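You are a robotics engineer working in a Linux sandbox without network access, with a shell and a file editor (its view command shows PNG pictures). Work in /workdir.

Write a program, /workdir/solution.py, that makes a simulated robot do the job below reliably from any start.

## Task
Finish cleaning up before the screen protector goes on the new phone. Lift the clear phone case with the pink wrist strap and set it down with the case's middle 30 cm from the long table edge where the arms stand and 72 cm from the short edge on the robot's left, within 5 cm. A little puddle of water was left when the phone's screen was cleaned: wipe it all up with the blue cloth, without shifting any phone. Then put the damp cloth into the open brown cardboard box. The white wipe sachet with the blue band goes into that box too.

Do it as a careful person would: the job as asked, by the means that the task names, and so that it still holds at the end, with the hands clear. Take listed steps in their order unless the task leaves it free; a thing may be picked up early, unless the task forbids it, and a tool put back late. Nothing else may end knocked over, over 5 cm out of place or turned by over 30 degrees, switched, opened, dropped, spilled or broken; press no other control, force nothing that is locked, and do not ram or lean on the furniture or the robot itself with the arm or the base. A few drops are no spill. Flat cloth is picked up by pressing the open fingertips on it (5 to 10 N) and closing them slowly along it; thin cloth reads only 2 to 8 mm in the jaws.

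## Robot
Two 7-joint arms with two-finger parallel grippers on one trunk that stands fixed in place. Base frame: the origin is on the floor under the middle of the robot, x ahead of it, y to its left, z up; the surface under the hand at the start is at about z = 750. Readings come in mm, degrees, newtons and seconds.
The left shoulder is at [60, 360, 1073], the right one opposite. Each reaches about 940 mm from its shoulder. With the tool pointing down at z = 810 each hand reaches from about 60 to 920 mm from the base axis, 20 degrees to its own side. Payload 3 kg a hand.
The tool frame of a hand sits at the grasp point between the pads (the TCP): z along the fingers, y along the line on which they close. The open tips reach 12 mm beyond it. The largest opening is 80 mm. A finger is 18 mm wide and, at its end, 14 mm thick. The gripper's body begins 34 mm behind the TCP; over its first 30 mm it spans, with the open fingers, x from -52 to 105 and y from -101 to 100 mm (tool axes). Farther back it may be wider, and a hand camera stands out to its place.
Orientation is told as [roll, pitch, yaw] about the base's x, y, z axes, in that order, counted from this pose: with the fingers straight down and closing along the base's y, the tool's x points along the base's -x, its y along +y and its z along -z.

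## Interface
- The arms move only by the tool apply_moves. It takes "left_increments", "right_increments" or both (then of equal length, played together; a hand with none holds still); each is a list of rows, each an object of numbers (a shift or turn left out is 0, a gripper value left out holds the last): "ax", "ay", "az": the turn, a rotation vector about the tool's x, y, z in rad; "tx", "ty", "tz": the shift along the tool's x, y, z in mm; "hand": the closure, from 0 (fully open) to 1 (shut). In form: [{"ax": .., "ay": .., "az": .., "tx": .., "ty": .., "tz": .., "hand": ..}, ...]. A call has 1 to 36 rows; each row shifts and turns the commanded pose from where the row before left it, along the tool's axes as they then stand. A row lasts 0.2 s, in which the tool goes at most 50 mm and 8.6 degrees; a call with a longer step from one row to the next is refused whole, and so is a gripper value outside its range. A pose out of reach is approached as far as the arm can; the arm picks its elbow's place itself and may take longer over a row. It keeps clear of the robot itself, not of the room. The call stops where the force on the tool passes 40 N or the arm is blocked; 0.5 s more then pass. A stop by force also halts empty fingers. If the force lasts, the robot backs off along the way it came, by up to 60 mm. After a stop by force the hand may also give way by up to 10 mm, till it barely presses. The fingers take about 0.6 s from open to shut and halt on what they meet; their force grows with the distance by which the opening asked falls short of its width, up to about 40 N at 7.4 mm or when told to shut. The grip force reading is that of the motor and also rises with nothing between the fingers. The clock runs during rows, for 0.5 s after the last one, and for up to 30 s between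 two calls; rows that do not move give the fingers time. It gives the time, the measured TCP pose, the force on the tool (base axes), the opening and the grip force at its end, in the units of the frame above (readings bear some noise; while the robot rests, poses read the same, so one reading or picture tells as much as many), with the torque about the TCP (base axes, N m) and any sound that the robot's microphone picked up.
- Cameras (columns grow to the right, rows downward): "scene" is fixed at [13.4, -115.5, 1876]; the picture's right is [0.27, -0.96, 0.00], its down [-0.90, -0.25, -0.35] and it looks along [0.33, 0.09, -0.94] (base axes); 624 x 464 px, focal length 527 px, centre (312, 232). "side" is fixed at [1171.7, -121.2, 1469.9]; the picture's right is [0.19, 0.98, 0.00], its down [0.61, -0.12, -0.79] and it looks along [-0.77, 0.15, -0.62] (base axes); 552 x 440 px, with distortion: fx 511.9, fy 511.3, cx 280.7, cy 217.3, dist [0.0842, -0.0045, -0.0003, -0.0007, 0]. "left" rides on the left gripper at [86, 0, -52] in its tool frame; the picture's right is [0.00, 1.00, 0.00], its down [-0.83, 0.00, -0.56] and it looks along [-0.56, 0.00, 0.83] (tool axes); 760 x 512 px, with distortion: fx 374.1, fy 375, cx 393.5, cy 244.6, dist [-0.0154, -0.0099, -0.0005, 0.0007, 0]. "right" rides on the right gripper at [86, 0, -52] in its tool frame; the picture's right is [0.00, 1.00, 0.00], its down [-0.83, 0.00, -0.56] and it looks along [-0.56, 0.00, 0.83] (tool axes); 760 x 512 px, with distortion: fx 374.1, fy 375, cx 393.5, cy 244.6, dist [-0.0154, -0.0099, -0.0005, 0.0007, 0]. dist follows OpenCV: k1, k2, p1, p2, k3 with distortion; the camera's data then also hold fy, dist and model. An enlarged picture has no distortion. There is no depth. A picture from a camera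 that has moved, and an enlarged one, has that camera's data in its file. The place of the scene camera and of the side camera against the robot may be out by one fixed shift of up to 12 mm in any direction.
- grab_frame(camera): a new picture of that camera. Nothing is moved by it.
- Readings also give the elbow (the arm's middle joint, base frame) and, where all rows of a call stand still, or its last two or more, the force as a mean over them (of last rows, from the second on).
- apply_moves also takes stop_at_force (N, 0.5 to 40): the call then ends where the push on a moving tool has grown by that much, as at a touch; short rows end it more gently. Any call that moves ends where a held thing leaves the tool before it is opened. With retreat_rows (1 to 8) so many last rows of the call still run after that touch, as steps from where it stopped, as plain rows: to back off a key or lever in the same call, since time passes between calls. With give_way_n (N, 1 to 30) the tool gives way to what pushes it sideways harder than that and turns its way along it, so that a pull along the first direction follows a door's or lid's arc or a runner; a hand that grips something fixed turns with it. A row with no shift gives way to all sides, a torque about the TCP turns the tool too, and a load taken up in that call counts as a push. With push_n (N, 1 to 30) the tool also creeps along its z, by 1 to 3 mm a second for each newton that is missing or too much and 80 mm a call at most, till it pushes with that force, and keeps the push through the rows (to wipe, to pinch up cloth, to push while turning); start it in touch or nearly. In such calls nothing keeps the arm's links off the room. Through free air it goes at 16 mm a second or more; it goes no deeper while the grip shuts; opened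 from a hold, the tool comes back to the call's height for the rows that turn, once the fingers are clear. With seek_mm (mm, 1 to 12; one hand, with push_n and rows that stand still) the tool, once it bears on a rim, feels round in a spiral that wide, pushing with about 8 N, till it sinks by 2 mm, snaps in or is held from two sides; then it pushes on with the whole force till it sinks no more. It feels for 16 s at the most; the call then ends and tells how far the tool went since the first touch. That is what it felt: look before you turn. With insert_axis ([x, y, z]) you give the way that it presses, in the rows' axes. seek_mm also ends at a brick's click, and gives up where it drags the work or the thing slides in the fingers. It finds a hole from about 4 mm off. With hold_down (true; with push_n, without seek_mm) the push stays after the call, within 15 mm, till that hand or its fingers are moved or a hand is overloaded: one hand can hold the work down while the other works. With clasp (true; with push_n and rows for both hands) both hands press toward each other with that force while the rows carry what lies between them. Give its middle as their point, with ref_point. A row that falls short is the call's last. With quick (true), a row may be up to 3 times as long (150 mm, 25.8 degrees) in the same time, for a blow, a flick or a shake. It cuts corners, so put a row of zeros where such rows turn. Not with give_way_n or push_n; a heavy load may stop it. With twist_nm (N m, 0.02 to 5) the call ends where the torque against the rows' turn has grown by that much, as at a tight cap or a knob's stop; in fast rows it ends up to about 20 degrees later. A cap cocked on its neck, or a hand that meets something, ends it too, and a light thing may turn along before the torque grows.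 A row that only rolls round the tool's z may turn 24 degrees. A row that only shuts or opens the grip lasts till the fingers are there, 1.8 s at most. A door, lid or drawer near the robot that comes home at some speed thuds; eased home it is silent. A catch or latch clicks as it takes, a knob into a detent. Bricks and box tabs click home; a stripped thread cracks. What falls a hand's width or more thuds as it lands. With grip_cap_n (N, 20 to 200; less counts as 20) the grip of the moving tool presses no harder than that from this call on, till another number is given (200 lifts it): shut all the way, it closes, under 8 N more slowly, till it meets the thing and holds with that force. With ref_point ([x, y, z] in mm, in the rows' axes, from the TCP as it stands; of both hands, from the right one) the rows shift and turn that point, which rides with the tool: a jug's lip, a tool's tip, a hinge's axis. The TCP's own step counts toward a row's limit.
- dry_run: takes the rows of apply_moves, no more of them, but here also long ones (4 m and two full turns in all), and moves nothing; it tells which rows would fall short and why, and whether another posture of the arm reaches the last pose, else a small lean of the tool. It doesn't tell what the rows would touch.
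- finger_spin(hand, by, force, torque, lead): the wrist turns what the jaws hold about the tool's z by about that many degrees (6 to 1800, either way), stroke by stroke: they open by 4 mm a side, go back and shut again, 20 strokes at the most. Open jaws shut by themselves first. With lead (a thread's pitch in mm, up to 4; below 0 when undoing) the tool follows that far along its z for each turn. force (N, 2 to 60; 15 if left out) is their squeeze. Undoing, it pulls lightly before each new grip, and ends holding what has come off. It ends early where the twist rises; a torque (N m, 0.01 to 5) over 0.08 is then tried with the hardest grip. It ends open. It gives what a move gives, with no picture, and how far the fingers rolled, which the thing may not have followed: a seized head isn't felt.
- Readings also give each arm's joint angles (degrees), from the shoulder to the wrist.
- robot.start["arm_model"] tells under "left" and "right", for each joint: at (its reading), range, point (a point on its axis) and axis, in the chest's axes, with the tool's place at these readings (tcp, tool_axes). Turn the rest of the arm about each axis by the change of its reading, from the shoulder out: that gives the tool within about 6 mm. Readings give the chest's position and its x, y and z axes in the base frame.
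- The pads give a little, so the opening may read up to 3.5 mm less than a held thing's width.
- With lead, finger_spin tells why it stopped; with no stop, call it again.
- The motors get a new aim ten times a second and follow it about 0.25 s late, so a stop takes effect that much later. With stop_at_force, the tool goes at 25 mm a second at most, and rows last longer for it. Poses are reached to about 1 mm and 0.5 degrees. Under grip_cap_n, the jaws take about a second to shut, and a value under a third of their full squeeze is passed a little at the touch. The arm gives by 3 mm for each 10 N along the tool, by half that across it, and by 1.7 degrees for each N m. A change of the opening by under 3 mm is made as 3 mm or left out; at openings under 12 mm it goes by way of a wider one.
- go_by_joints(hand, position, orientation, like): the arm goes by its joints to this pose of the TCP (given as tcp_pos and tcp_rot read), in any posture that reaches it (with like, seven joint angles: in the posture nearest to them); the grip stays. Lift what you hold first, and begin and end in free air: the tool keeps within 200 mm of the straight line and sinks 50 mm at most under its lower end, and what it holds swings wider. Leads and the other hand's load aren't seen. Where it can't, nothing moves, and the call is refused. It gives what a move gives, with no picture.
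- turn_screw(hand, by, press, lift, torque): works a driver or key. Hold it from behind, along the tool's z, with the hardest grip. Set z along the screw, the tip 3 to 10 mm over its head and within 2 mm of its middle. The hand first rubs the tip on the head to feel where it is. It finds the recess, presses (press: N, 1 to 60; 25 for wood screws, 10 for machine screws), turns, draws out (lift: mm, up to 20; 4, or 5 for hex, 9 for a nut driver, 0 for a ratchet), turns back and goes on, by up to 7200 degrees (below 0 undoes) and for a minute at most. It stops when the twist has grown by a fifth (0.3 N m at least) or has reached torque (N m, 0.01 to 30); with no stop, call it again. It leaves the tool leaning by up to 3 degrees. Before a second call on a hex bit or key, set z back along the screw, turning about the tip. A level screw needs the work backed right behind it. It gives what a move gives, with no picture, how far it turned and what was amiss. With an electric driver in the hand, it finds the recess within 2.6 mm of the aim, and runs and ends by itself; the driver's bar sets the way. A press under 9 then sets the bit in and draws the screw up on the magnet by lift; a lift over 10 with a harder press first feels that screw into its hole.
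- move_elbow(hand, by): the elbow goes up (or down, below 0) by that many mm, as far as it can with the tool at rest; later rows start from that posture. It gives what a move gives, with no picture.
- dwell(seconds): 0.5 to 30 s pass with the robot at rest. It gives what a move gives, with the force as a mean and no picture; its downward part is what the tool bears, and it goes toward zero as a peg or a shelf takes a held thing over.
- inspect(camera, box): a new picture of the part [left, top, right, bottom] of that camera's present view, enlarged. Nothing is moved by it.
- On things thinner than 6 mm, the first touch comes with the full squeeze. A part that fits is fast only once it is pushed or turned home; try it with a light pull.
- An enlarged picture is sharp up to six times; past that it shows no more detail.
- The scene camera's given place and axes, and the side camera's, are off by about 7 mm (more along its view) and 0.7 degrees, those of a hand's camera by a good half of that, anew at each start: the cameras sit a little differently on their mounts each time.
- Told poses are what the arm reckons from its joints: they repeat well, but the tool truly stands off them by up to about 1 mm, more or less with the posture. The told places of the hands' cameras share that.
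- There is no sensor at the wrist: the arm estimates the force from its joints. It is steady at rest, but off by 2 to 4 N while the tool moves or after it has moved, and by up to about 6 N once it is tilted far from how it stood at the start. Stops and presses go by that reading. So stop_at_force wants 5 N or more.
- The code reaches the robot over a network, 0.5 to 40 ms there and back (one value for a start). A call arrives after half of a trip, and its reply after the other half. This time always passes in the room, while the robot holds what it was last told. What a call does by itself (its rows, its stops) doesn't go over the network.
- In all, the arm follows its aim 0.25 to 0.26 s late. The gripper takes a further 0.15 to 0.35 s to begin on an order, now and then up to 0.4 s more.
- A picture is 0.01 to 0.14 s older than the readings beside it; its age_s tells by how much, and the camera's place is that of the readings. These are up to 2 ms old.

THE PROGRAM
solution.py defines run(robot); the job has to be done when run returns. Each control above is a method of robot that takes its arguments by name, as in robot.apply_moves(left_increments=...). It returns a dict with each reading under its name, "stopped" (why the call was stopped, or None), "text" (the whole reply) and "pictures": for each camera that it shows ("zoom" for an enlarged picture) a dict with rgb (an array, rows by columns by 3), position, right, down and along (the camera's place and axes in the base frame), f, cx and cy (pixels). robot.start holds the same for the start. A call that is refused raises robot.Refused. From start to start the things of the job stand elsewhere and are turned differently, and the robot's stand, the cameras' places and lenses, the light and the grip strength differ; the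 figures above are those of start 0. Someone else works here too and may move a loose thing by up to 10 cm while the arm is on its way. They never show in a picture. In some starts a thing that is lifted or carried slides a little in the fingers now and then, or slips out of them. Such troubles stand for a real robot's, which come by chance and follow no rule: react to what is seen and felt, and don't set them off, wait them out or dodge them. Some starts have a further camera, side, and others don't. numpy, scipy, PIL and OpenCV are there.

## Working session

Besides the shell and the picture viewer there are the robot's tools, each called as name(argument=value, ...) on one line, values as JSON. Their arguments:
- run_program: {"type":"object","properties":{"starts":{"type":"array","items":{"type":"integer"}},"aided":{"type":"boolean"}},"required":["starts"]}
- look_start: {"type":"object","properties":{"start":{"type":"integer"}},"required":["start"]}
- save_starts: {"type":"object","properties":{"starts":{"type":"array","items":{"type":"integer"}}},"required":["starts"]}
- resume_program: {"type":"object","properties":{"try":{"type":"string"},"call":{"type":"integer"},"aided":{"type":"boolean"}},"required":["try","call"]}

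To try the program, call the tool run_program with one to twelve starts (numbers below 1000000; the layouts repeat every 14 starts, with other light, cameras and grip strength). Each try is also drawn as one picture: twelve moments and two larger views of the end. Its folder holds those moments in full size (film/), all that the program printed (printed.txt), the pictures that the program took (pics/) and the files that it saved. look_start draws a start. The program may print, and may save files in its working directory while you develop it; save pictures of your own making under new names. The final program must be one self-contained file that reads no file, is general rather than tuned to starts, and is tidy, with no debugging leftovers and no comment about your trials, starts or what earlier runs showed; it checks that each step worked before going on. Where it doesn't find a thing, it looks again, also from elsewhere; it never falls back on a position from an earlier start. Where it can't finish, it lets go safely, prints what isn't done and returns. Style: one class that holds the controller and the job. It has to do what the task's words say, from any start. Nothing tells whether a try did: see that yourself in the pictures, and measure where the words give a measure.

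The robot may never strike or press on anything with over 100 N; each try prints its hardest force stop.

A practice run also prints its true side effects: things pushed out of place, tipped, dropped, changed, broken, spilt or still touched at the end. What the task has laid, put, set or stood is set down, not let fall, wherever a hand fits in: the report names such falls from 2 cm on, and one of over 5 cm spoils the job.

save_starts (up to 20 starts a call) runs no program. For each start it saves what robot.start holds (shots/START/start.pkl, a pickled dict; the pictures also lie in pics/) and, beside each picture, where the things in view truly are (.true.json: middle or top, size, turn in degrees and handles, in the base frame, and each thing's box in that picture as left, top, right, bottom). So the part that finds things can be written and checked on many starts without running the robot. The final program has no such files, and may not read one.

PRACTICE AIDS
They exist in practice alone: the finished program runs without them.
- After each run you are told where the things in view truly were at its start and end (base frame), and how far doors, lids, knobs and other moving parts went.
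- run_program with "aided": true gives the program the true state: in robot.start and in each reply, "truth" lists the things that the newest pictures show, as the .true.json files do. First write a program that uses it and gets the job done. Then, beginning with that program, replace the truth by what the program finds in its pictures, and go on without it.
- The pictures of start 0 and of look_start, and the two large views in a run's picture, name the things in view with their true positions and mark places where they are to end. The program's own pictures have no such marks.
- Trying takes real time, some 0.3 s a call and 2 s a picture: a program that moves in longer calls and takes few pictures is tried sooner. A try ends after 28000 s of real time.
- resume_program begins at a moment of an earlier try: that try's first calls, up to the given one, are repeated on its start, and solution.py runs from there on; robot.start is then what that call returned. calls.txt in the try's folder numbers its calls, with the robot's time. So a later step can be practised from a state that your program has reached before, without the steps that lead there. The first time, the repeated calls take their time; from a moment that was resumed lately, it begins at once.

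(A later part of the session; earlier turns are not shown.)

```bash
cd /workdir && cat src/d_job.py | head -420
```

```text
    # ------------------------------------------------------------------ keeping track of the things

    def see(self, name, picture, near=None):
        return getattr(self, "see_" + name)(picture, near)

    def survey(self, names):
        """Look over the whole work area, each time from somewhat different places."""
        shift = self.spin(137.0 * self.surveys) @ (40.0 * min(self.surveys, 1), 0.0)
        self.surveys += 1
        pictures = [self.look(hand, place + shift, distance, tilt) for hand, place, distance, tilt in self.SURVEY]
        if self.table is None:
            self.table = self.see_table(pictures)
        if self.table is None:
            raise LookupError("the table's edges were not found")
        box = self.see_box(pictures)
        if box is None and self.box is None:
            raise LookupError("the box was not found")
        if box is not None and (self.box is None or self.gap(box, self.box) > 20):
            turn = 0.0 if self.box is None else 180 * round((self.box[2] - box[2]) / 180)
            self.box = box + (0, 0, turn)
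            self.measure_box()
        self.clutter = self.see_clutter(pictures, self.to_base(self.table, (300, -500)), (320, 520))
        for name in names:
            best = 0.0
            for picture in pictures:
                found = self.see(name, picture) if best < self.SURE[name] else None
                if found and found[0] > best:
                    best, self.places[name] = found

    def get_bearings(self):
        if self.box is None:
            self.survey(("case", "phone", "cloth", "sachet"))

    def measure_box(self):
        """Look into the box, note its pose and give a top view of its opening."""
        for _ in range(2):
            aim = self.box
            picture = self.look_at(self.nearest_hand(aim), aim, 430.0)
            seen = self.see_box([picture], aim)
            self.box = aim if seen is None else seen
            if self.gap(self.box, aim) < 15:
                break
        view = self.top_view(picture, self.box, self.BOX_RIM + 25, self.RIM, 1.0)
        view["rgb"] = cv2.GaussianBlur(view["rgb"], (0, 0), 1.2)
        if "sachet" not in self.taken:
            self.box_without_sachet = view
        return view

    def sight(self, name, distance):
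        """Look at a thing's last place and note where it lies now; give the picture if it shows there."""
        hand = self.nearest_hand(self.places[name])
        picture = self.look_at(hand, self.places[name], distance)
        found = self.see(name, picture, self.places[name])
        if found is None:
            return None
        self.places[name] = found[1]
        if hand not in self.camera_errors and name != "cloth" and distance < 350:
            picture = self.calibrate(hand, name, picture, distance)
        return picture

    def calibrate(self, hand, name, first, distance):
        """Learn how the camera sits shifted on its mount by seeing the same thing with the hand turned."""
        pose = self.places[name]
        views = [self.viewpoint(pose, distance, 0.0, self.yaw(hand) + turn) for turn in (90, -90, 60, -60)]
        views = [view for view in views if self.reaches(hand, *view)]
        if not views:
            return first
        yaw = min(views[:2], key=lambda view: abs(self.wrist_turn(hand, *view[:2])[0]))[1]
        second = self.look(hand, pose, distance, 0.0, yaw)
        found = self.see(name, second, pose)
        if found is None:
            return first
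        effects = [np.column_stack([picture["right"][:2], picture["down"][:2]]) for picture in (first, second)]
        error = np.linalg.solve(effects[0] - effects[1], pose[:2] - found[1][:2])
        self.places[name] = found[1]
        if np.linalg.norm(error) > 16:
            return second
        self.camera_errors[hand] = error
        self.places[name][:2] -= effects[1] @ error
        return self.prepare(second, hand)

    def find(self, name):
        """Pose of a thing and a close picture of it; if it has gone, look from higher up and all round."""
        for tries_left in (2, 1, 0):
            if name in self.places:
                picture = self.sight(name, 290.0) or (self.sight(name, 480.0) and self.sight(name, 290.0))
                if picture:
                    return self.places[name], picture
                del self.places[name]
            if tries_left:
                self.survey((name,))
        raise LookupError("the %s was not found" % name)

    def hover(self, hand, name, target, yaw, opening, limit, pitch=0.0):
        """Come to rest over a thing, make sure that it has not been moved, and give its pose if it shows.

        After several mishaps this slanting view no longer counts against the one from above.
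        """
        self.approach = opening
        self.travel(hand, target, yaw, pitch, opening)
        found = self.see(name, self.grab(hand), self.places[name])
        if found and self.gap(found[1], self.places[name]) < limit + 3 * self.mishaps:
            return found[1]
        if found and self.mishaps < self.PATIENCE // 2:
            raise RuntimeError("the %s has been moved" % name)
        return None

    # ------------------------------------------------------------------ the case

    def case_spots(self, goal):
        """For each heading, what it costs to lay the case at the goal or at a stop on the way there."""
        close = self.lattice(*[np.arange(-21, 22, 7)] * 2).reshape(-1, 2)
        close = close[np.linalg.norm(close, axis=-1) < 23]
        stops = self.to_base(self.table, self.lattice(np.arange(60, 460, 15), np.arange(-800, -150, 15)))
        spots = np.vstack([goal + close, stops.reshape(-1, 2)])
        is_stop = np.arange(len(spots)) >= len(close)
        distance = np.linalg.norm(spots - goal, axis=-1)
        body = self.lattice(np.linspace(-1, 1, 7) * self.CASE[0], np.linspace(-1, 1, 5) * self.CASE[1])
        strap = self.lattice(self.CASE[0] + np.linspace(0.2, 1, 5) * self.STRAP_LENGTH, (-40, 0, 40))
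        shape = np.vstack([body.reshape(-1, 2), strap.reshape(-1, 2)])
        costs = {}
        for heading in range(-180, 180, 10):
            points = spots[:, None] + shape @ self.spin(heading).T
            room = np.min([self.from_box(self.at_height(points, self.TABLE)), self.on_table(points),
                           self.from_things(points, but=("case",)) - 15], axis=(0, 2))
            costs[heading] = (np.where(is_stop, 1000 + 0.5 * distance, 3 * distance)
                              + 4 * np.maximum(40 - room, 0) + 60 * np.maximum(8 - room, 0)
                              + 600 * self.cluttered(self.clutter, points))
        return spots, is_stop, costs

    def plan_case(self, pose, picture, goal):
        """Choose the hand, the hold on a long wall, the pose to lay the case in and the way there.

        Where the hand that can take the case does not reach the goal, it is laid within the other's reach.
        """
        spots, is_stop, costs = self.case_spots(goal)
        clutter = self.see_clutter([picture], pose, (140, 140))
        plans = []
        for hand, hold, flip in itertools.product(self.SHOULDER, np.array(self.CASE_HOLDS), (0, 180)):
            start = self.at_height(self.to_base(pose, hold), self.ON_TABLE)
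            if not self.fits(hand, start, pose[2] + flip):
                continue
            stroke = self.lattice((-9, 0, 9), np.sign(hold[1]) * np.arange(15, 31, 3)).reshape(-1, 2)
            finger = self.to_base(pose, hold + stroke)
            effort = (2000 * self.cluttered(clutter, finger) + 2000 * (self.from_things(finger, ("case",)).min() < 3)
                      + abs(hold[0] - 25))
            options = []
            for heading, cost in costs.items():
                yaw = heading + flip
                ways = self.at_height(spots, 0)[:, None] + self.glide((0, 0, heading), hold)
                ends = ways[:, -1]
                relayed = (self.reaches(self.other_hand(hand), ends, yaw)
                           | self.reaches(self.other_hand(hand), ends, yaw + 180))
                usable = self.reaches(hand, ways, yaw).all(-1) & (relayed | ~is_stop)
                turn = sum(self.wrist_turn(hand, ends, yaw)) - sum(self.wrist_turn(hand, start, pose[2] + flip))
                total = np.where(usable, cost + effort + 0.3 * np.abs(turn), np.inf)
                for index in np.argsort(total)[:8]:
                    if np.isfinite(total[index]) and self.hand_clearance(ways[index], yaw).min() > self.BOX_MARGIN:
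                        options.append((total[index], hand, hold, flip, np.array([*spots[index], heading])))
                        break
            plans += sorted(options, key=lambda option: option[0])[:9:4]
        if not plans:
            raise LookupError("no hand can take the case where it lies")
        plans.sort(key=lambda plan: plan[0])
        for _, hand, hold, flip, target in plans + plans[:1]:
            carry = self.plan_carry(hand, pose, hold, flip, target)
            lift = [((*self.to_base(pose, hold), z), pose[2] + flip, 0.0) for z in (self.ON_TABLE, self.CASE_CARRY)]
            descent = [(point, target[2] + flip, 0.0) for point in self.glide(target, hold)[1:]]
            if self.can_follow(hand, lift + carry + descent):
                break
        return hand, hold, flip, target, carry

    def glide(self, target, hold):
        """TCP positions of the slant on which the case comes down to that pose."""
        return np.array([(*self.to_base(target, hold + (back, 0)), z) for back, z in self.CASE_GLIDE])

    def pick_case(self, hand, pose, hold, flip):
        """Pinch one long wall, with one finger inside the case and one outside."""
        point = self.to_base(pose, hold)
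        self.hover(hand, "case", (*point, self.TABLE + 85), pose[2] + flip, 32.0, 12)
        self.case_laid = False
        self.move(hand, (*point, self.ON_TABLE + 28), pose[2] + flip, step=20.0)
        if self.touch_down(hand, self.ON_TABLE) > self.ON_TABLE + 8 + 12 * self.mishaps:
            raise RuntimeError("a finger came down on the case's wall")
        self.play(hand, self.shift_rows(hand, (0, 0, 2), 2))
        self.play(hand, [{"hand": closure} for closure in (0.7, 0.8, 0.9, 1.0)] + [{}], grip_cap_n=200)
        self.take(hand, "case", 0.15, 4.0)
        self.rise(hand, self.position(hand)[2] + 30, 10.0)
        self.rise(hand, self.CASE_CARRY, 25.0)

    def plan_carry(self, hand, pose, hold, flip, target):
        """Way points that keep the case and its hanging strap off the box, and well over the table beside it."""
        above = np.array([*self.to_base(target, (self.CASE_GLIDE[0][0], 0)), target[2]])
        first, last = (sum(self.wrist_turn(hand, self.to_base(end, hold), end[2] + flip)) for end in (pose, above))
        route = self.round_box(pose[:2], above[:2], 126.0)
        lengths = np.cumsum([0, *np.linalg.norm(np.diff(route, axis=0), axis=-1)])
        stations = np.linspace(0, lengths[-1], int(lengths[-1] / 65) + 2)
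        points = np.column_stack([np.interp(stations, lengths, values) for values in route.T])
        shifts = np.arange(-70, 71, 5)
        ways = [(0.0, first, [])]

        def cheapest_to(yaw):
            return min(((total + (yaw - before) ** 2, way) for total, before, way in ways), key=lambda item: item[0])

        for point, course in zip(points[1:], self.bearing(points[2:] - points[:-2])):
            middles, longer = self.to_base((*point, course), np.outer(shifts, (0, 1))), []
            risk = (np.maximum(125 - self.on_table(middles), 0) ** 2 + 10 * np.abs(shifts)
                    + np.maximum(125 - self.outside(self.box, self.BOX_RIM, middles), 0) ** 2)
            for yaw in np.arange(min(first, last) - 60, max(first, last) + 60, 5):
                positions = self.at_height(middles + self.spin(yaw - flip) @ hold, self.CASE_CARRY)
                strap = self.outside(self.box, self.BOX_RIM, middles + self.spin(yaw - flip) @ (self.CASE[0], 0))
                corners = middles[:, None] + self.corners(self.CASE) @ self.spin(yaw - flip).T
                body = self.outside(self.box, self.BOX_RIM, corners).min(-1)
                unwound = np.isclose(sum(self.wrist_turn(hand, positions, yaw)), yaw)
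                usable = unwound & self.reaches(hand, positions, yaw)
                cost = risk + 10 * np.maximum(np.maximum(72 - strap, 32 - body), 0) ** 2 + 1e6 * ~usable
                total, way = cheapest_to(yaw)
                longer.append((total + cost.min(), yaw, way + [(positions[cost.argmin()], yaw, 0.0)]))
            ways = longer
        return cheapest_to(last)[1] + [(self.glide(target, hold)[0], last, 0.0)]

    def lay_case(self, hand, hold, flip, target):
        """Glide the case down backward, so that the strap trails out flat and does not prop it up."""
        glide = self.glide(target, hold)
        for tries_left in (2, 1, 0):
            for point in glide[1:]:
                self.move(hand, point, target[2] + flip, step=10.0)
            if self.touch_down(hand, self.ON_TABLE - 1, force=8) < self.ON_TABLE + 8 or not tries_left:
                break
            self.rise(hand, self.CASE_CARRY - 50, 15.0)
            self.move(hand, glide[0], step=15.0)
        self.play(hand, self.shift_rows(hand, (0, 0, 1.2), 2))
        self.places["case"] = target
        self.case_laid = True
        self.let_go(hand, 28.0)

    def move_case(self, tolerance=GOAL_TOLERANCE):
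        goal = self.to_base(self.table, self.GOAL_FROM_EDGES)
        for _ in range(4):
            pose, picture = self.find("case")
            if self.case_laid and self.gap(pose, goal) < tolerance:
                return
            hand, hold, flip, target, way = self.plan_case(pose, picture, goal)
            self.pick_case(hand, pose, hold, flip)
            self.follow(hand, way, 28.0)
            self.lay_case(hand, hold, flip, target)
        raise LookupError("the case cannot be brought to its place")

    # ------------------------------------------------------------------ the cloth and the puddle

    def cloth_pinches(self, pose, picture):
        """Plans for a pinch near the cloth's middle with both fingertips on it and on the same level."""
        view = self.cloth_patch(picture, pose, (160, 160))
        if view is None:
            raise RuntimeError("the cloth does not show clearly")
        cloth = {"mask": view["mask"], "origin": view["points"][0, 0]}
        shifts = self.lattice(*[np.arange(-60, 61, 10)] * 2).reshape(-1, 2)
        places = self.at_height(pose[:2] + shifts, self.ON_TABLE)
        stroke = self.lattice((-9, 9), np.linspace(-54, 54, 9)).reshape(-1, 2)
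        for hand, turn in itertools.product(self.SHOULDER, range(0, 360, 15)):
            yaw = pose[2] + turn
            points = places[:, None, :2] + stroke @ self.spin(yaw).T
            room = self.from_things(points, but=("cloth",))
            level = (room.min(-1) > 5) | (room.max(-1) < -5)
            cost = (np.linalg.norm(shifts, axis=-1) + 150 * (1 - self.cluttered(cloth, points))
                    + abs(self.wrap(turn, 90)) + 0.1 * np.abs(self.wrist_turn(hand, places, yaw)[0])
                    + 40 * (hand != self.nearest_hand(pose)) + self.crampedness(hand, places))
            usable = level & (self.on_table(points).min(-1) > 0) & self.fits(hand, places, yaw)
            if usable.any():
                best = np.where(usable, cost, np.inf).argmin()
                yield cost[best], hand, [(places[best], yaw, 0.0)]

    def pick_cloth(self):
        """Press the open fingertips on the cloth and close them slowly along it."""
        hand, way = self.workable(self.cloth_pinches(*self.find("cloth")))
        if hand is None:
            raise LookupError("no hand can take the cloth where it lies")
        point, yaw = way[0][0][:2], way[0][1]
        self.hover(hand, "cloth", (*point, self.TABLE + 110), yaw, 80.0, 30)
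        self.move(hand, (*point, self.ON_TABLE + 22), yaw, step=20.0)
        self.touch_down(hand, self.ON_TABLE)
        self.press(hand, 4.0 + self.mishaps)
        for _ in range(3):
            closures = np.arange(1.0, 1 - self.opening(hand) / 80, -0.065)[::-1]
            if not self.play(hand, [{"hand": closure} for closure in closures] + [{"hand": 1.0}], grip_cap_n=200):
                break
        self.take(hand, "cloth", 1.2 if self.mishaps < 2 else 0.3, 25.0)
        self.rise(hand, self.TABLE + 110, 15.0)
        return hand

    def screen_view(self, hand, picture):
        phone = self.places["phone"]
        corners = self.at_height(self.to_base(phone, self.corners(np.add(self.PHONE, 8))), self.SCREEN)
        return self.see_water(self.enlarge(hand, picture, corners), phone)

    def check_screen(self, hand, wet, views):
        """Look at the phone past the held cloth, note its pose and tell which of the wet cells still show.

        Water keeps its place on the screen from view to view, while reflections do not.
        """
        away = np.sign(self.places["phone"][1] - self.box[1])
        seen = 0
        for ahead, aside, z in ((-20, 150, 190), (-70, -110, 260), (-90, 170, 260), (-50, 90, 350), (-120, 100, 220)):
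            phone = self.places["phone"]
            place = (phone[0] + ahead, phone[1] + away * aside, self.TABLE + z)
            if not self.reaches(hand, place, 0.0):
                continue
            self.travel(hand, place, 0.0)
            picture = self.grab(hand)
            found = self.see_phone(picture, phone)
            if found:
                self.places["phone"] = found[1]
                view = self.screen_view(hand, picture)
                seen += view["hidden"][wet].mean() < 0.1
                suspect = view["mask"] | (view["hidden"] & self.water["mask"])
                wet = suspect & (cv2.dilate(wet.astype(np.uint8), self.disc(11)) > 0)
            if seen >= views or not wet.any():
                break
        if not seen and wet.any():
            raise RuntimeError("the phone's screen does not show")
        return wet

    def plan_sweep(self, hand, water, spacing):
        """The yaw and the way of a wipe in lanes along the screen, from a dry place on.

        It runs up and down the middle first, so that no water is pushed over a long edge. The lanes
        cover the water as far as the box leaves room for the hand.
        """
        phone = self.places["phone"]
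        limit = np.subtract(self.PHONE, (18, 9))
        low, high = (np.clip(end, -limit, limit) for end in (water.min(0) - (14, 2), water.max(0) + (14, 2)))
        raster = self.lattice(np.linspace(low[0], high[0], 21),
                              np.linspace(low[1], high[1], int((high[1] - low[1]) / spacing) + 2))
        raster = self.at_height(self.to_base(phone, raster), self.SCREEN + self.TIP)
        for axis in (0, 1):
            if self.from_box(raster.take(0, axis)).mean() < self.from_box(raster.take(-1, axis)).mean():
                raster = np.flip(raster, axis)
        drops = self.to_base(phone, water[::len(water) // 400 + 1])
        options = []
        for yaw in phone[2] + np.arange(0, 360, 15):
            room = self.fits(hand, raster, yaw, margin=6.0)
            missed = np.linalg.norm(drops[:, None] - raster[room][:, :2], axis=-1).min(-1, initial=200) - spacing / 2
            cost = (5 * np.mean(np.maximum(missed, 0) ** 2) - 30 * room.mean()
                    + 0.1 * abs(self.wrap(yaw - phone[2], 180)) + 0.01 * abs(self.wrist_turn(hand, phone, yaw)[0]))
            options.append((cost, yaw, room))
        _, yaw, room = min(options, key=lambda option: option[0])
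        lanes = [lane[free][[0, -1]] for lane, free in zip(raster.swapaxes(0, 1), room.T) if free.any()]
        if not lanes:
            raise LookupError("the box leaves no room to wipe")
        middle = lanes[len(lanes) // 2][[0, 1, 0]]
        return yaw, np.vstack([middle] + [lane[::(-1) ** count] for count, lane in enumerate(lanes)])

    def sweep(self, hand, wet, spacing):
        """Wipe to and fro, so lightly that the phone stays where it is."""
        yaw, way = self.plan_sweep(hand, self.water["grid"][wet], spacing)
        self.travel(hand, way[0] + (0, 0, 70), yaw)
        self.move(hand, way[0] + (0, 0, 20), yaw, step=12.0)
        self.touch_down(hand, way[0][2])
        rows = self.shift_rows(hand, (0, 0, 0.5), 1)
        for leg in np.diff(way, axis=0):
            rows += self.shift_rows(hand, leg, 7.0)
        if self.play(hand, rows):
            raise RuntimeError("the wiping was stopped")
        self.rise(hand, self.TABLE + 110, 15.0)

    def wipe_phone(self):
        if self.water is None:
            phone, picture = self.find("phone")
            self.water = self.screen_view(self.nearest_hand(phone), picture)
            if self.water["mask"].mean() < 0.05:
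                self.water["mask"][:] = True
        hand = self.pick_cloth()
        wet = self.check_screen(hand, self.water["mask"], 1) | self.water["mask"]
        for spacing in (12.0, 9.0, 7.0):
            self.sweep(hand, wet, spacing)
            wet = self.check_screen(hand, np.ones_like(wet), 3)
            if not wet.any():
                return
        if cv2.erode(wet.astype(np.uint8), self.disc(11)).any():
            raise LookupError("water is left on the phone")

    # ------------------------------------------------------------------ the sachet

    def sachet_grips(self, hand, places, heading, clutter, margin):
        """What each of the four grips across the sachet costs at each of these places."""
        level = self.at_height(places, self.ON_TABLE)
        costs = []
        for turn in (0, 90, 180, 270):
            yaw = heading + turn
            spread = np.outer((-1, 1), self.SACHET[turn % 180 == 0] + np.array([13, 17, 22])).ravel()
            tips = places[:, None] + self.lattice((-9, 9), spread).reshape(-1, 2) @ self.spin(yaw).T
            room = np.minimum(self.hand_clearance(level, yaw), self.hand_clearance(level, yaw, self.SEAT_ANGLE))
            usable = (self.reaches(hand, level, yaw) & self.reaches(hand, level, yaw, self.SEAT_ANGLE)
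                      & (room > margin) & (self.on_table(tips).min(-1) > 0)
                      & (self.from_things(tips, but=("sachet",)).min(-1) > 3))
            cost = (300 * self.cluttered(clutter, tips) + 0.2 * np.abs(self.wrist_turn(hand, level, yaw)[0])
                    + np.maximum(40 - room, 0) + 100 * (hand != self.nearest_hand(places.mean(0)))
                    + self.crampedness(hand, places))
            costs.append(np.where(usable, cost, np.inf))
        return np.array(costs)

    def sachet_pinches(self, pose, clutter):
        """Plans for a grip on the sachet where it lies."""
        level = (*pose[:2], self.ON_TABLE)
        for hand in self.SHOULDER:
            costs = self.sachet_grips(hand, pose[None, :2], pose[2], clutter, self.BOX_MARGIN)[:, 0]
            for cost, yaw in zip(costs, pose[2] + np.arange(0, 360, 90)):
                if np.isfinite(cost):
                    lifted = (*pose[:2], self.CARRY["sachet"])
                    yield cost, hand, [(level, yaw, 0.0), (level, yaw, self.SEAT_ANGLE), (lifted, yaw, 0.0)]

    def sachet_drags(self, pose, clutter):
        """Plans for the shortest slide to a place with room for a grip."""
        shifts = self.lattice(*[np.arange(-150, 151, 10.0)] * 2).reshape(-1, 2)
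        way = pose[:2] + shifts[:, None] * np.linspace(0, 1, 8)[:, None]
        room = np.min([self.from_box(self.at_height(way, self.TABLE)), self.on_table(way),
                       self.from_things(way, but=("sachet",))], axis=0)
        costs = (np.min([self.sachet_grips(hand, way[:, -1], pose[2], clutter, self.BOX_MARGIN + 14)
                         for hand in self.SHOULDER], axis=(0, 1))
```

```bash
cd /workdir && cat src/d_job.py | tail -n +421; cat dev/trace.py; cat dev/odd.sh
```

```text
                 + np.linalg.norm(shifts, axis=-1) + 5 * np.maximum(50 - room, 0).mean(-1))
        costs[(room.min(-1) < np.minimum(room[:, 0] - 2, 38)) | (np.linalg.norm(shifts, axis=-1) < 25)] = np.inf
        if not np.isfinite(costs.min()):
            return
        shift = self.at_height(shifts[costs.argmin()], 0)
        for hand, yaw in itertools.product(self.SHOULDER, range(-180, 180, 10)):
            stances = []
            for pitch, lead in itertools.product((0, -8, -16, -22), (0, 9)):
                contact = self.at_height(pose[:2], self.TABLE + 3) + lead * shift / np.linalg.norm(shift)
                position = contact - self.axes(yaw, pitch) @ (9 * (pitch < 0), 0, self.TIP)
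                ends = position + np.outer((0, 0.5, 1), shift)
                clearance = self.hand_clearance(ends, yaw, pitch).min()
                if clearance > -8 and self.reaches(hand, ends, yaw, pitch).all():
                    cost = (0.5 * lead - 0.2 * pitch - min(clearance, self.BOX_MARGIN)
                            + 4 * (hand != self.nearest_hand(pose))
                            + 0.02 * abs(self.wrist_turn(hand, position, yaw)[0]))
                    stances.append((cost, hand, [(ends[0], yaw, pitch), (ends[-1], yaw, pitch)]))
            yield from sorted(stances, key=lambda stance: stance[0])[:1]

    def drag_sachet(self, hand, way):
        """Slide the sachet out into the open under the shut fingertips."""
        (position, yaw, pitch), shift = way[0], way[1][0] - way[0][0]
        self.travel(hand, (*position[:2], self.OVER_BOX), yaw, pitch, 30.0)
        self.hover(hand, "sachet", position + (0, 0, 25), yaw, 30.0, 10, pitch)
        self.move(hand, position + (0, 0, 7), yaw, pitch, step=6.0, opening=0.0)
        self.touch_down(hand, position[2], 0.5)
        self.play(hand, self.shift_rows(hand, (0, 0, -4.5), 1.0) + self.shift_rows(hand, shift * 1.08, 5.0))
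        self.play(hand, self.shift_rows(hand, (0, 0, 30), 10.0))
        self.places["sachet"] = self.places["sachet"] + shift

    def pinch_sachet(self, hand, pose, turn):
        """Take the sachet by two edges and roll the pads onto them, which seats it deeper in the jaws."""
        width = 2 * self.SACHET[turn % 180 == 0]
        seen = self.hover(hand, "sachet", (*pose[:2], self.ON_TABLE + 26), pose[2] + turn, width + 14, 8)
        if seen is None and self.mishaps < 2:
            raise RuntimeError("the sachet is no longer under the hand")
        seen = pose if seen is None else seen
        yaw = pose[2] + turn + self.wrap(seen[2] - pose[2], 90)
        raised = 11.0 * (self.from_things(pose[:2], but=("sachet",)) < 0)
        self.move(hand, (*(seen[:2] + pose[:2]) / 2, self.ON_TABLE + 7 + raised), yaw, step=7.0)
        self.touch_down(hand, self.ON_TABLE, 0.5)
        self.play(hand, [{"hand": 1.0}, {}, {}], grip_cap_n=20)
        self.take(hand, "sachet", width - 5, width + 4)
        roll = [{"ay": np.radians(self.SEAT_ANGLE / 8), "tz": -0.2}] * 8
        if self.play(hand, roll, ref_point=[-9, 0, self.TIP]):
            raise RuntimeError("the sachet could not be seated")
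        self.rise(hand, self.position(hand)[2] + 15, 5.0)
        self.move(hand, (*pose[:2], self.CARRY["sachet"]), yaw, step=22.0)

    def pick_sachet(self):
        for _ in range(3):
            pose, picture = self.find("sachet")
            clutter = self.see_clutter([picture], pose, (200, 200))
            hand, way = self.workable(self.sachet_pinches(pose, clutter))
            if hand:
                self.pinch_sachet(hand, pose, round(way[0][1] - pose[2]))
                return hand
            hand, way = self.workable(self.sachet_drags(pose, clutter))
            if hand is None:
                break
            self.drag_sachet(hand, way)
        raise LookupError("the sachet cannot be brought into the open")

    # ------------------------------------------------------------------ the box

    def shows_in_box(self, name):
        """Whether the box holds a blue patch clear of its rim (the cloth) or a new pale one (the sachet)."""
        view = self.measure_box()
        inside = (np.abs(view["grid"]) < self.BOX_RIM - 3).all(-1)
        if name == "cloth":
            red, _, blue = cv2.split(view["rgb"])
            tint = (blue - red) / (blue + red + 20)
            labels, _ = ndimage.label((tint > np.median(tint[inside]) + 0.24) & view["free"])
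            patches = [labels == label for label in np.unique(labels[inside]) if label]
            cloth = max(patches, key=lambda patch: patch[inside].sum(), default=labels < 0)
            return cloth.sum() > 500 and inside[cloth].mean() > 0.97
        gain = np.log((view["rgb"].min(-1) + 15) / (self.box_without_sachet["rgb"].min(-1) + 15))
        paler = (gain > max(np.median(gain[inside]), 0) + 0.28) & inside & view["free"]
        labels, _ = ndimage.label(cv2.morphologyEx(paler.astype(np.uint8), cv2.MORPH_OPEN, self.disc(9)))
        return any(450 < area < 2200 for area in np.bincount(labels.ravel())[1:])

    def has_fallen_in(self, name):
        """Whether a thing that got away has ended in the box; a sight of it on the table counts first."""
        seen = name in self.places and self.sight(name, 420.0) is not None
        if seen and self.outside(self.box, self.BOX_RIM, self.places[name][:2]) > 0:
            return False
        return self.shows_in_box(name) or (seen and name == "sachet")

    def hover_over_box(self, hand):
        """Bring the load in just over the rim, and see with the other hand that the box is still there."""
        name = self.grips[hand]["name"]
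        over = self.at_height(self.box[:2], self.CARRY[name])
        yaws = self.box[2] + np.arange(0, 360, 180 if name == "cloth" else 30)
        yaws = [yaw for yaw in yaws if self.reaches(hand, over, yaw)]
        if not yaws:
            raise LookupError("the %s hand does not reach the box" % hand)
        present = self.wrist_turn(hand, self.position(hand), self.yaw(hand))[0]
        yaw = min(yaws, key=lambda yaw: abs(self.wrist_turn(hand, over, yaw)[0] - 0.7 * present))
        self.travel(hand, over, yaw)
        seen = self.see_box([self.grab(self.other_hand(hand))], self.box)
        if seen is not None and self.gap(seen, self.box) > 36 + 12 * self.mishaps:
            self.box = seen
            raise RuntimeError("the box has been moved")
        if name == "cloth":
            self.move(hand, (*over[:2], self.RIM + 25), step=25.0)

    def lower_into_box(self, hand):
        """Let go as deep in the box as the fingers reach; the hand itself is wider than the opening."""
        self.hover_over_box(hand)
        self.sink(hand, self.RELEASE, 5.0, 10)
        if self.position(hand)[2] > self.RIM:
            raise RuntimeError("the fingers met something over the box")
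        self.places[self.grips[hand]["name"]] = self.box.copy()
        self.let_go(hand, 70.0)

    def put_away(self, name, pick):
        hand = next((hand for hand, grip in self.grips.items() if grip["name"] == name), None)
        if hand or name not in self.taken or not self.has_fallen_in(name):
            self.lower_into_box(hand or pick())
            if not self.shows_in_box(name):
                raise RuntimeError("the %s does not show inside the box" % name)
        self.places.pop(name, None)

    # ------------------------------------------------------------------ the job

    def attempt(self, step):
        """Carry out a step, starting it afresh after each mishap; tell whether it worked."""
        self.mishaps = 0
        while self.mishaps < self.PATIENCE:
            try:
                self.get_bearings()
                step()
                return True
            except (RuntimeError, LookupError, self.robot.Refused) as trouble:
                print("Trouble:", trouble)
                self.mishaps += self.PATIENCE // 2 if isinstance(trouble, LookupError) else 1
                self.recover()
        return False

    def run(self):
        steps = (("moving the case", self.move_case),
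                 ("wiping the phone", self.wipe_phone),
                 ("putting the cloth into the box", lambda: self.put_away("cloth", self.pick_cloth)),
                 ("putting the sachet into the box", lambda: self.put_away("sachet", self.pick_sachet)),
                 ("moving the case", lambda: self.move_case(self.GOAL_TOLERANCE + 7)))
        done = {title: self.attempt(step) for title, step in steps}
        self.attempt(lambda: [self.park(hand) for hand in self.SHOULDER])
        undone = [title for title in done if not done[title]]
        print("Not done: " + ", ".join(undone) if undone else "All done.")


def run(robot):
    DeskCleanup(robot).run()


def _trace():
    import pickle, traceback
    log = open('trace.txt', 'w')
    def fmt(v):
        if isinstance(v, dict): return 'pic' if 'rgb' in v else '{}'
        if isinstance(v, np.ndarray) and v.dtype == bool: return '%.0fmm2' % (v.sum() / 4)
        if isinstance(v, np.ndarray): return str(np.round(v, 1).tolist()) if v.size < 7 else 'n=%d' % len(v)
        if isinstance(v, (tuple, list)): return '(' + ','.join(map(fmt, v)) + ')' if len(v) < 7 else 'n=%d' % len(v)
        if isinstance(v, (float, np.floating)): return '%.1f' % v
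        return 'fn' if callable(v) else str(v)
    count = [0]; tiles = []
    def wrapm(name, args):
        f = getattr(DeskCleanup, name)
        def g(self, *a, **k):
            try:
                r = f(self, *a, **k)
            except (RuntimeError, LookupError) as e:
                print('%.0f ! %s %r' % (self.state['clock'], name, e), {h: (self.position(h).tolist(), self.opening(h)) for h in self.SHOULDER} if name in ('take', 'touch_down', 'play', 'sink') else '', file=log, flush=True)
                if name == 'move': print('     at', fmt(self.position(a[0])), self.state[a[0] + '_tcp_rot'], 'aim', fmt(a[1:]), 'J', np.round(self.state[a[0] + '_joint angles']).astype(int).tolist(), self.state['text'][-200:] if 'reach' in str(e) else '', file=log)
                raise
            if name == 'play':
                if r and 'as much as' not in r: print('%.0f stop: %s' % (self.state['clock'], r[11:70]), self.opening(a[0]), self.state[a[0] + '_contact_force'], self.position(a[0])[2], file=log, flush=True)
                return r
            extra = ' open %.1f' % self.opening(a[0]) if name == 'take' else ' err %s' % fmt(self.camera_errors.get(a[0])) if name == 'calibrate' else ' %s %s' % (fmt(self.places['phone']), '') if name == 'check_screen' else ''
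            if name == 'plan_sweep': w = self.to_local(self.places['phone'], r[1][:, :2]); extra = ' x %d..%d' % (w[:, 0].min(), w[:, 0].max())
            if name in ('touch_down', 'press'): extra = ' F%s z%.1f' % (fmt(np.array(self.state[a[0] + '_contact_force'])), self.position(a[0])[2])
            if name == 'can_follow' and r or name == 'move': return r
            if name in ('take', 'hover_over_box'): print('    J', np.round(self.state[a[0] + '_joint angles']).astype(int).tolist(), file=log)
            if name == 'plan_case': r0 = r; print('%.0f plan_case %s' % (self.state['clock'], fmt(r[:4])), file=log, flush=True); return r
            if name == 'workable': print('%.0f workable %s' % (self.state['clock'], (r[0], fmt(r[1][0]), fmt(r[1][-1])) if r[0] else None), file=log, flush=True); return r
            if name == 'see_box': extra = ' was ' + fmt(self.box)
            if name == 'hover_over_box': extra = ' ' + fmt(self.box)
            print('%.0f %s%s -> %s%s' % (self.state['clock'], name, fmt(a[:args]) if args else '', fmt(r), extra), file=log, flush=True)
            return r
        setattr(DeskCleanup, name, g)
    for n, k in (('find', 1), ('calibrate', 1), ('plan_case', 0), ('touch_down', 0), ('take', 2), ('check_screen', 0), ('shows_in_box', 1), ('workable', 0), ('move', 0), ('has_fallen_in', 1), ('can_follow', 1), ('press', 0), ('see_box', 0), ('survey', 1), ('plan_sweep', 0), ('cloth_clings', 0), ('play', 0), ('hover_over_box', 0), ('hover', 2)): wrapm(n, k)
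    def tile(view):
        im = np.clip(255 * (view['rgb'] / 255) ** 0.6, 0, 255).astype(np.uint8)[..., ::-1].copy()
        cv2.drawContours(im, cv2.findContours(view['mask'].astype(np.uint8), cv2.RETR_LIST, cv2.CHAIN_APPROX_NONE)[0], -1, (0, 0, 255), 1)
        return im
    water = DeskCleanup.see_water
    def sw(self, picture, phone):
        count[0] += 1; pickle.dump((picture, phone), open('water%d.pkl' % count[0], 'wb')); v = water(self, picture, phone); tiles.append(tile(v)); cv2.imwrite('screens.png', np.hstack(tiles)); return v
    DeskCleanup.see_water = sw
    mb = DeskCleanup.measure_box
    def m(self):
        p = mb(self); count[0] += 1; pickle.dump((p, self.box, self.table), open('box%d.pkl' % count[0], 'wb')); self.lastbox = p; return p
    DeskCleanup.measure_box = m
    rn = DeskCleanup.run
    def run2(self):
        rn(self)
        if 'phone' in self.places:
            try:
                ph = self.places['phone']; p = self.look_at('left', ph, 290.0)
                p = self.enlarge('left', p, self.at_height(self.to_base(ph, self.corners(np.add(self.PHONE, 28))), self.SCREEN)); self.park('left')
                g = lambda v: np.clip(255 * (v['rgb'] / 255) ** 0.7, 0, 255).astype(np.uint8)[:250, :, ::-1]
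                cv2.imwrite('final.png', np.hstack([g(self.top_view(p, ph, (100, 66), self.SCREEN, 0.8)), g(self.lastbox)]))
            except Exception: traceback.print_exc()
        print('table', fmt(self.table), 'clock', self.state['clock'])
    DeskCleanup.run = run2
_trace()
#!/bin/sh
# only the unusual lines of each trace
cd /workdir
for d in runs/$1_start*; do echo "== ${d#runs/}: $(grep -c 'survey' $d/trace.txt) surveys; scr $(grep check_screen $d/trace.txt | sed 's/.*-> //; s/mm2//; s/, /,/g' | tr '\n' ' ') td $(grep 'touch_down ->' $d/trace.txt | awk '{printf "%s ", $4}') open $(grep 'take(' $d/trace.txt | awk '{printf "%s ", $NF}')"
grep -e '! [^m]' -e 'can_follow' -e 'stop:' -e 'clings -> True' -e 'in_box.*False' -e 'reach' -e fallen $d/trace.txt | grep -v 'hover_over' | sed 's/RuntimeError//; s/, /,/g; s/the force on the tool.* limit//' | cut -c1-150; done
```

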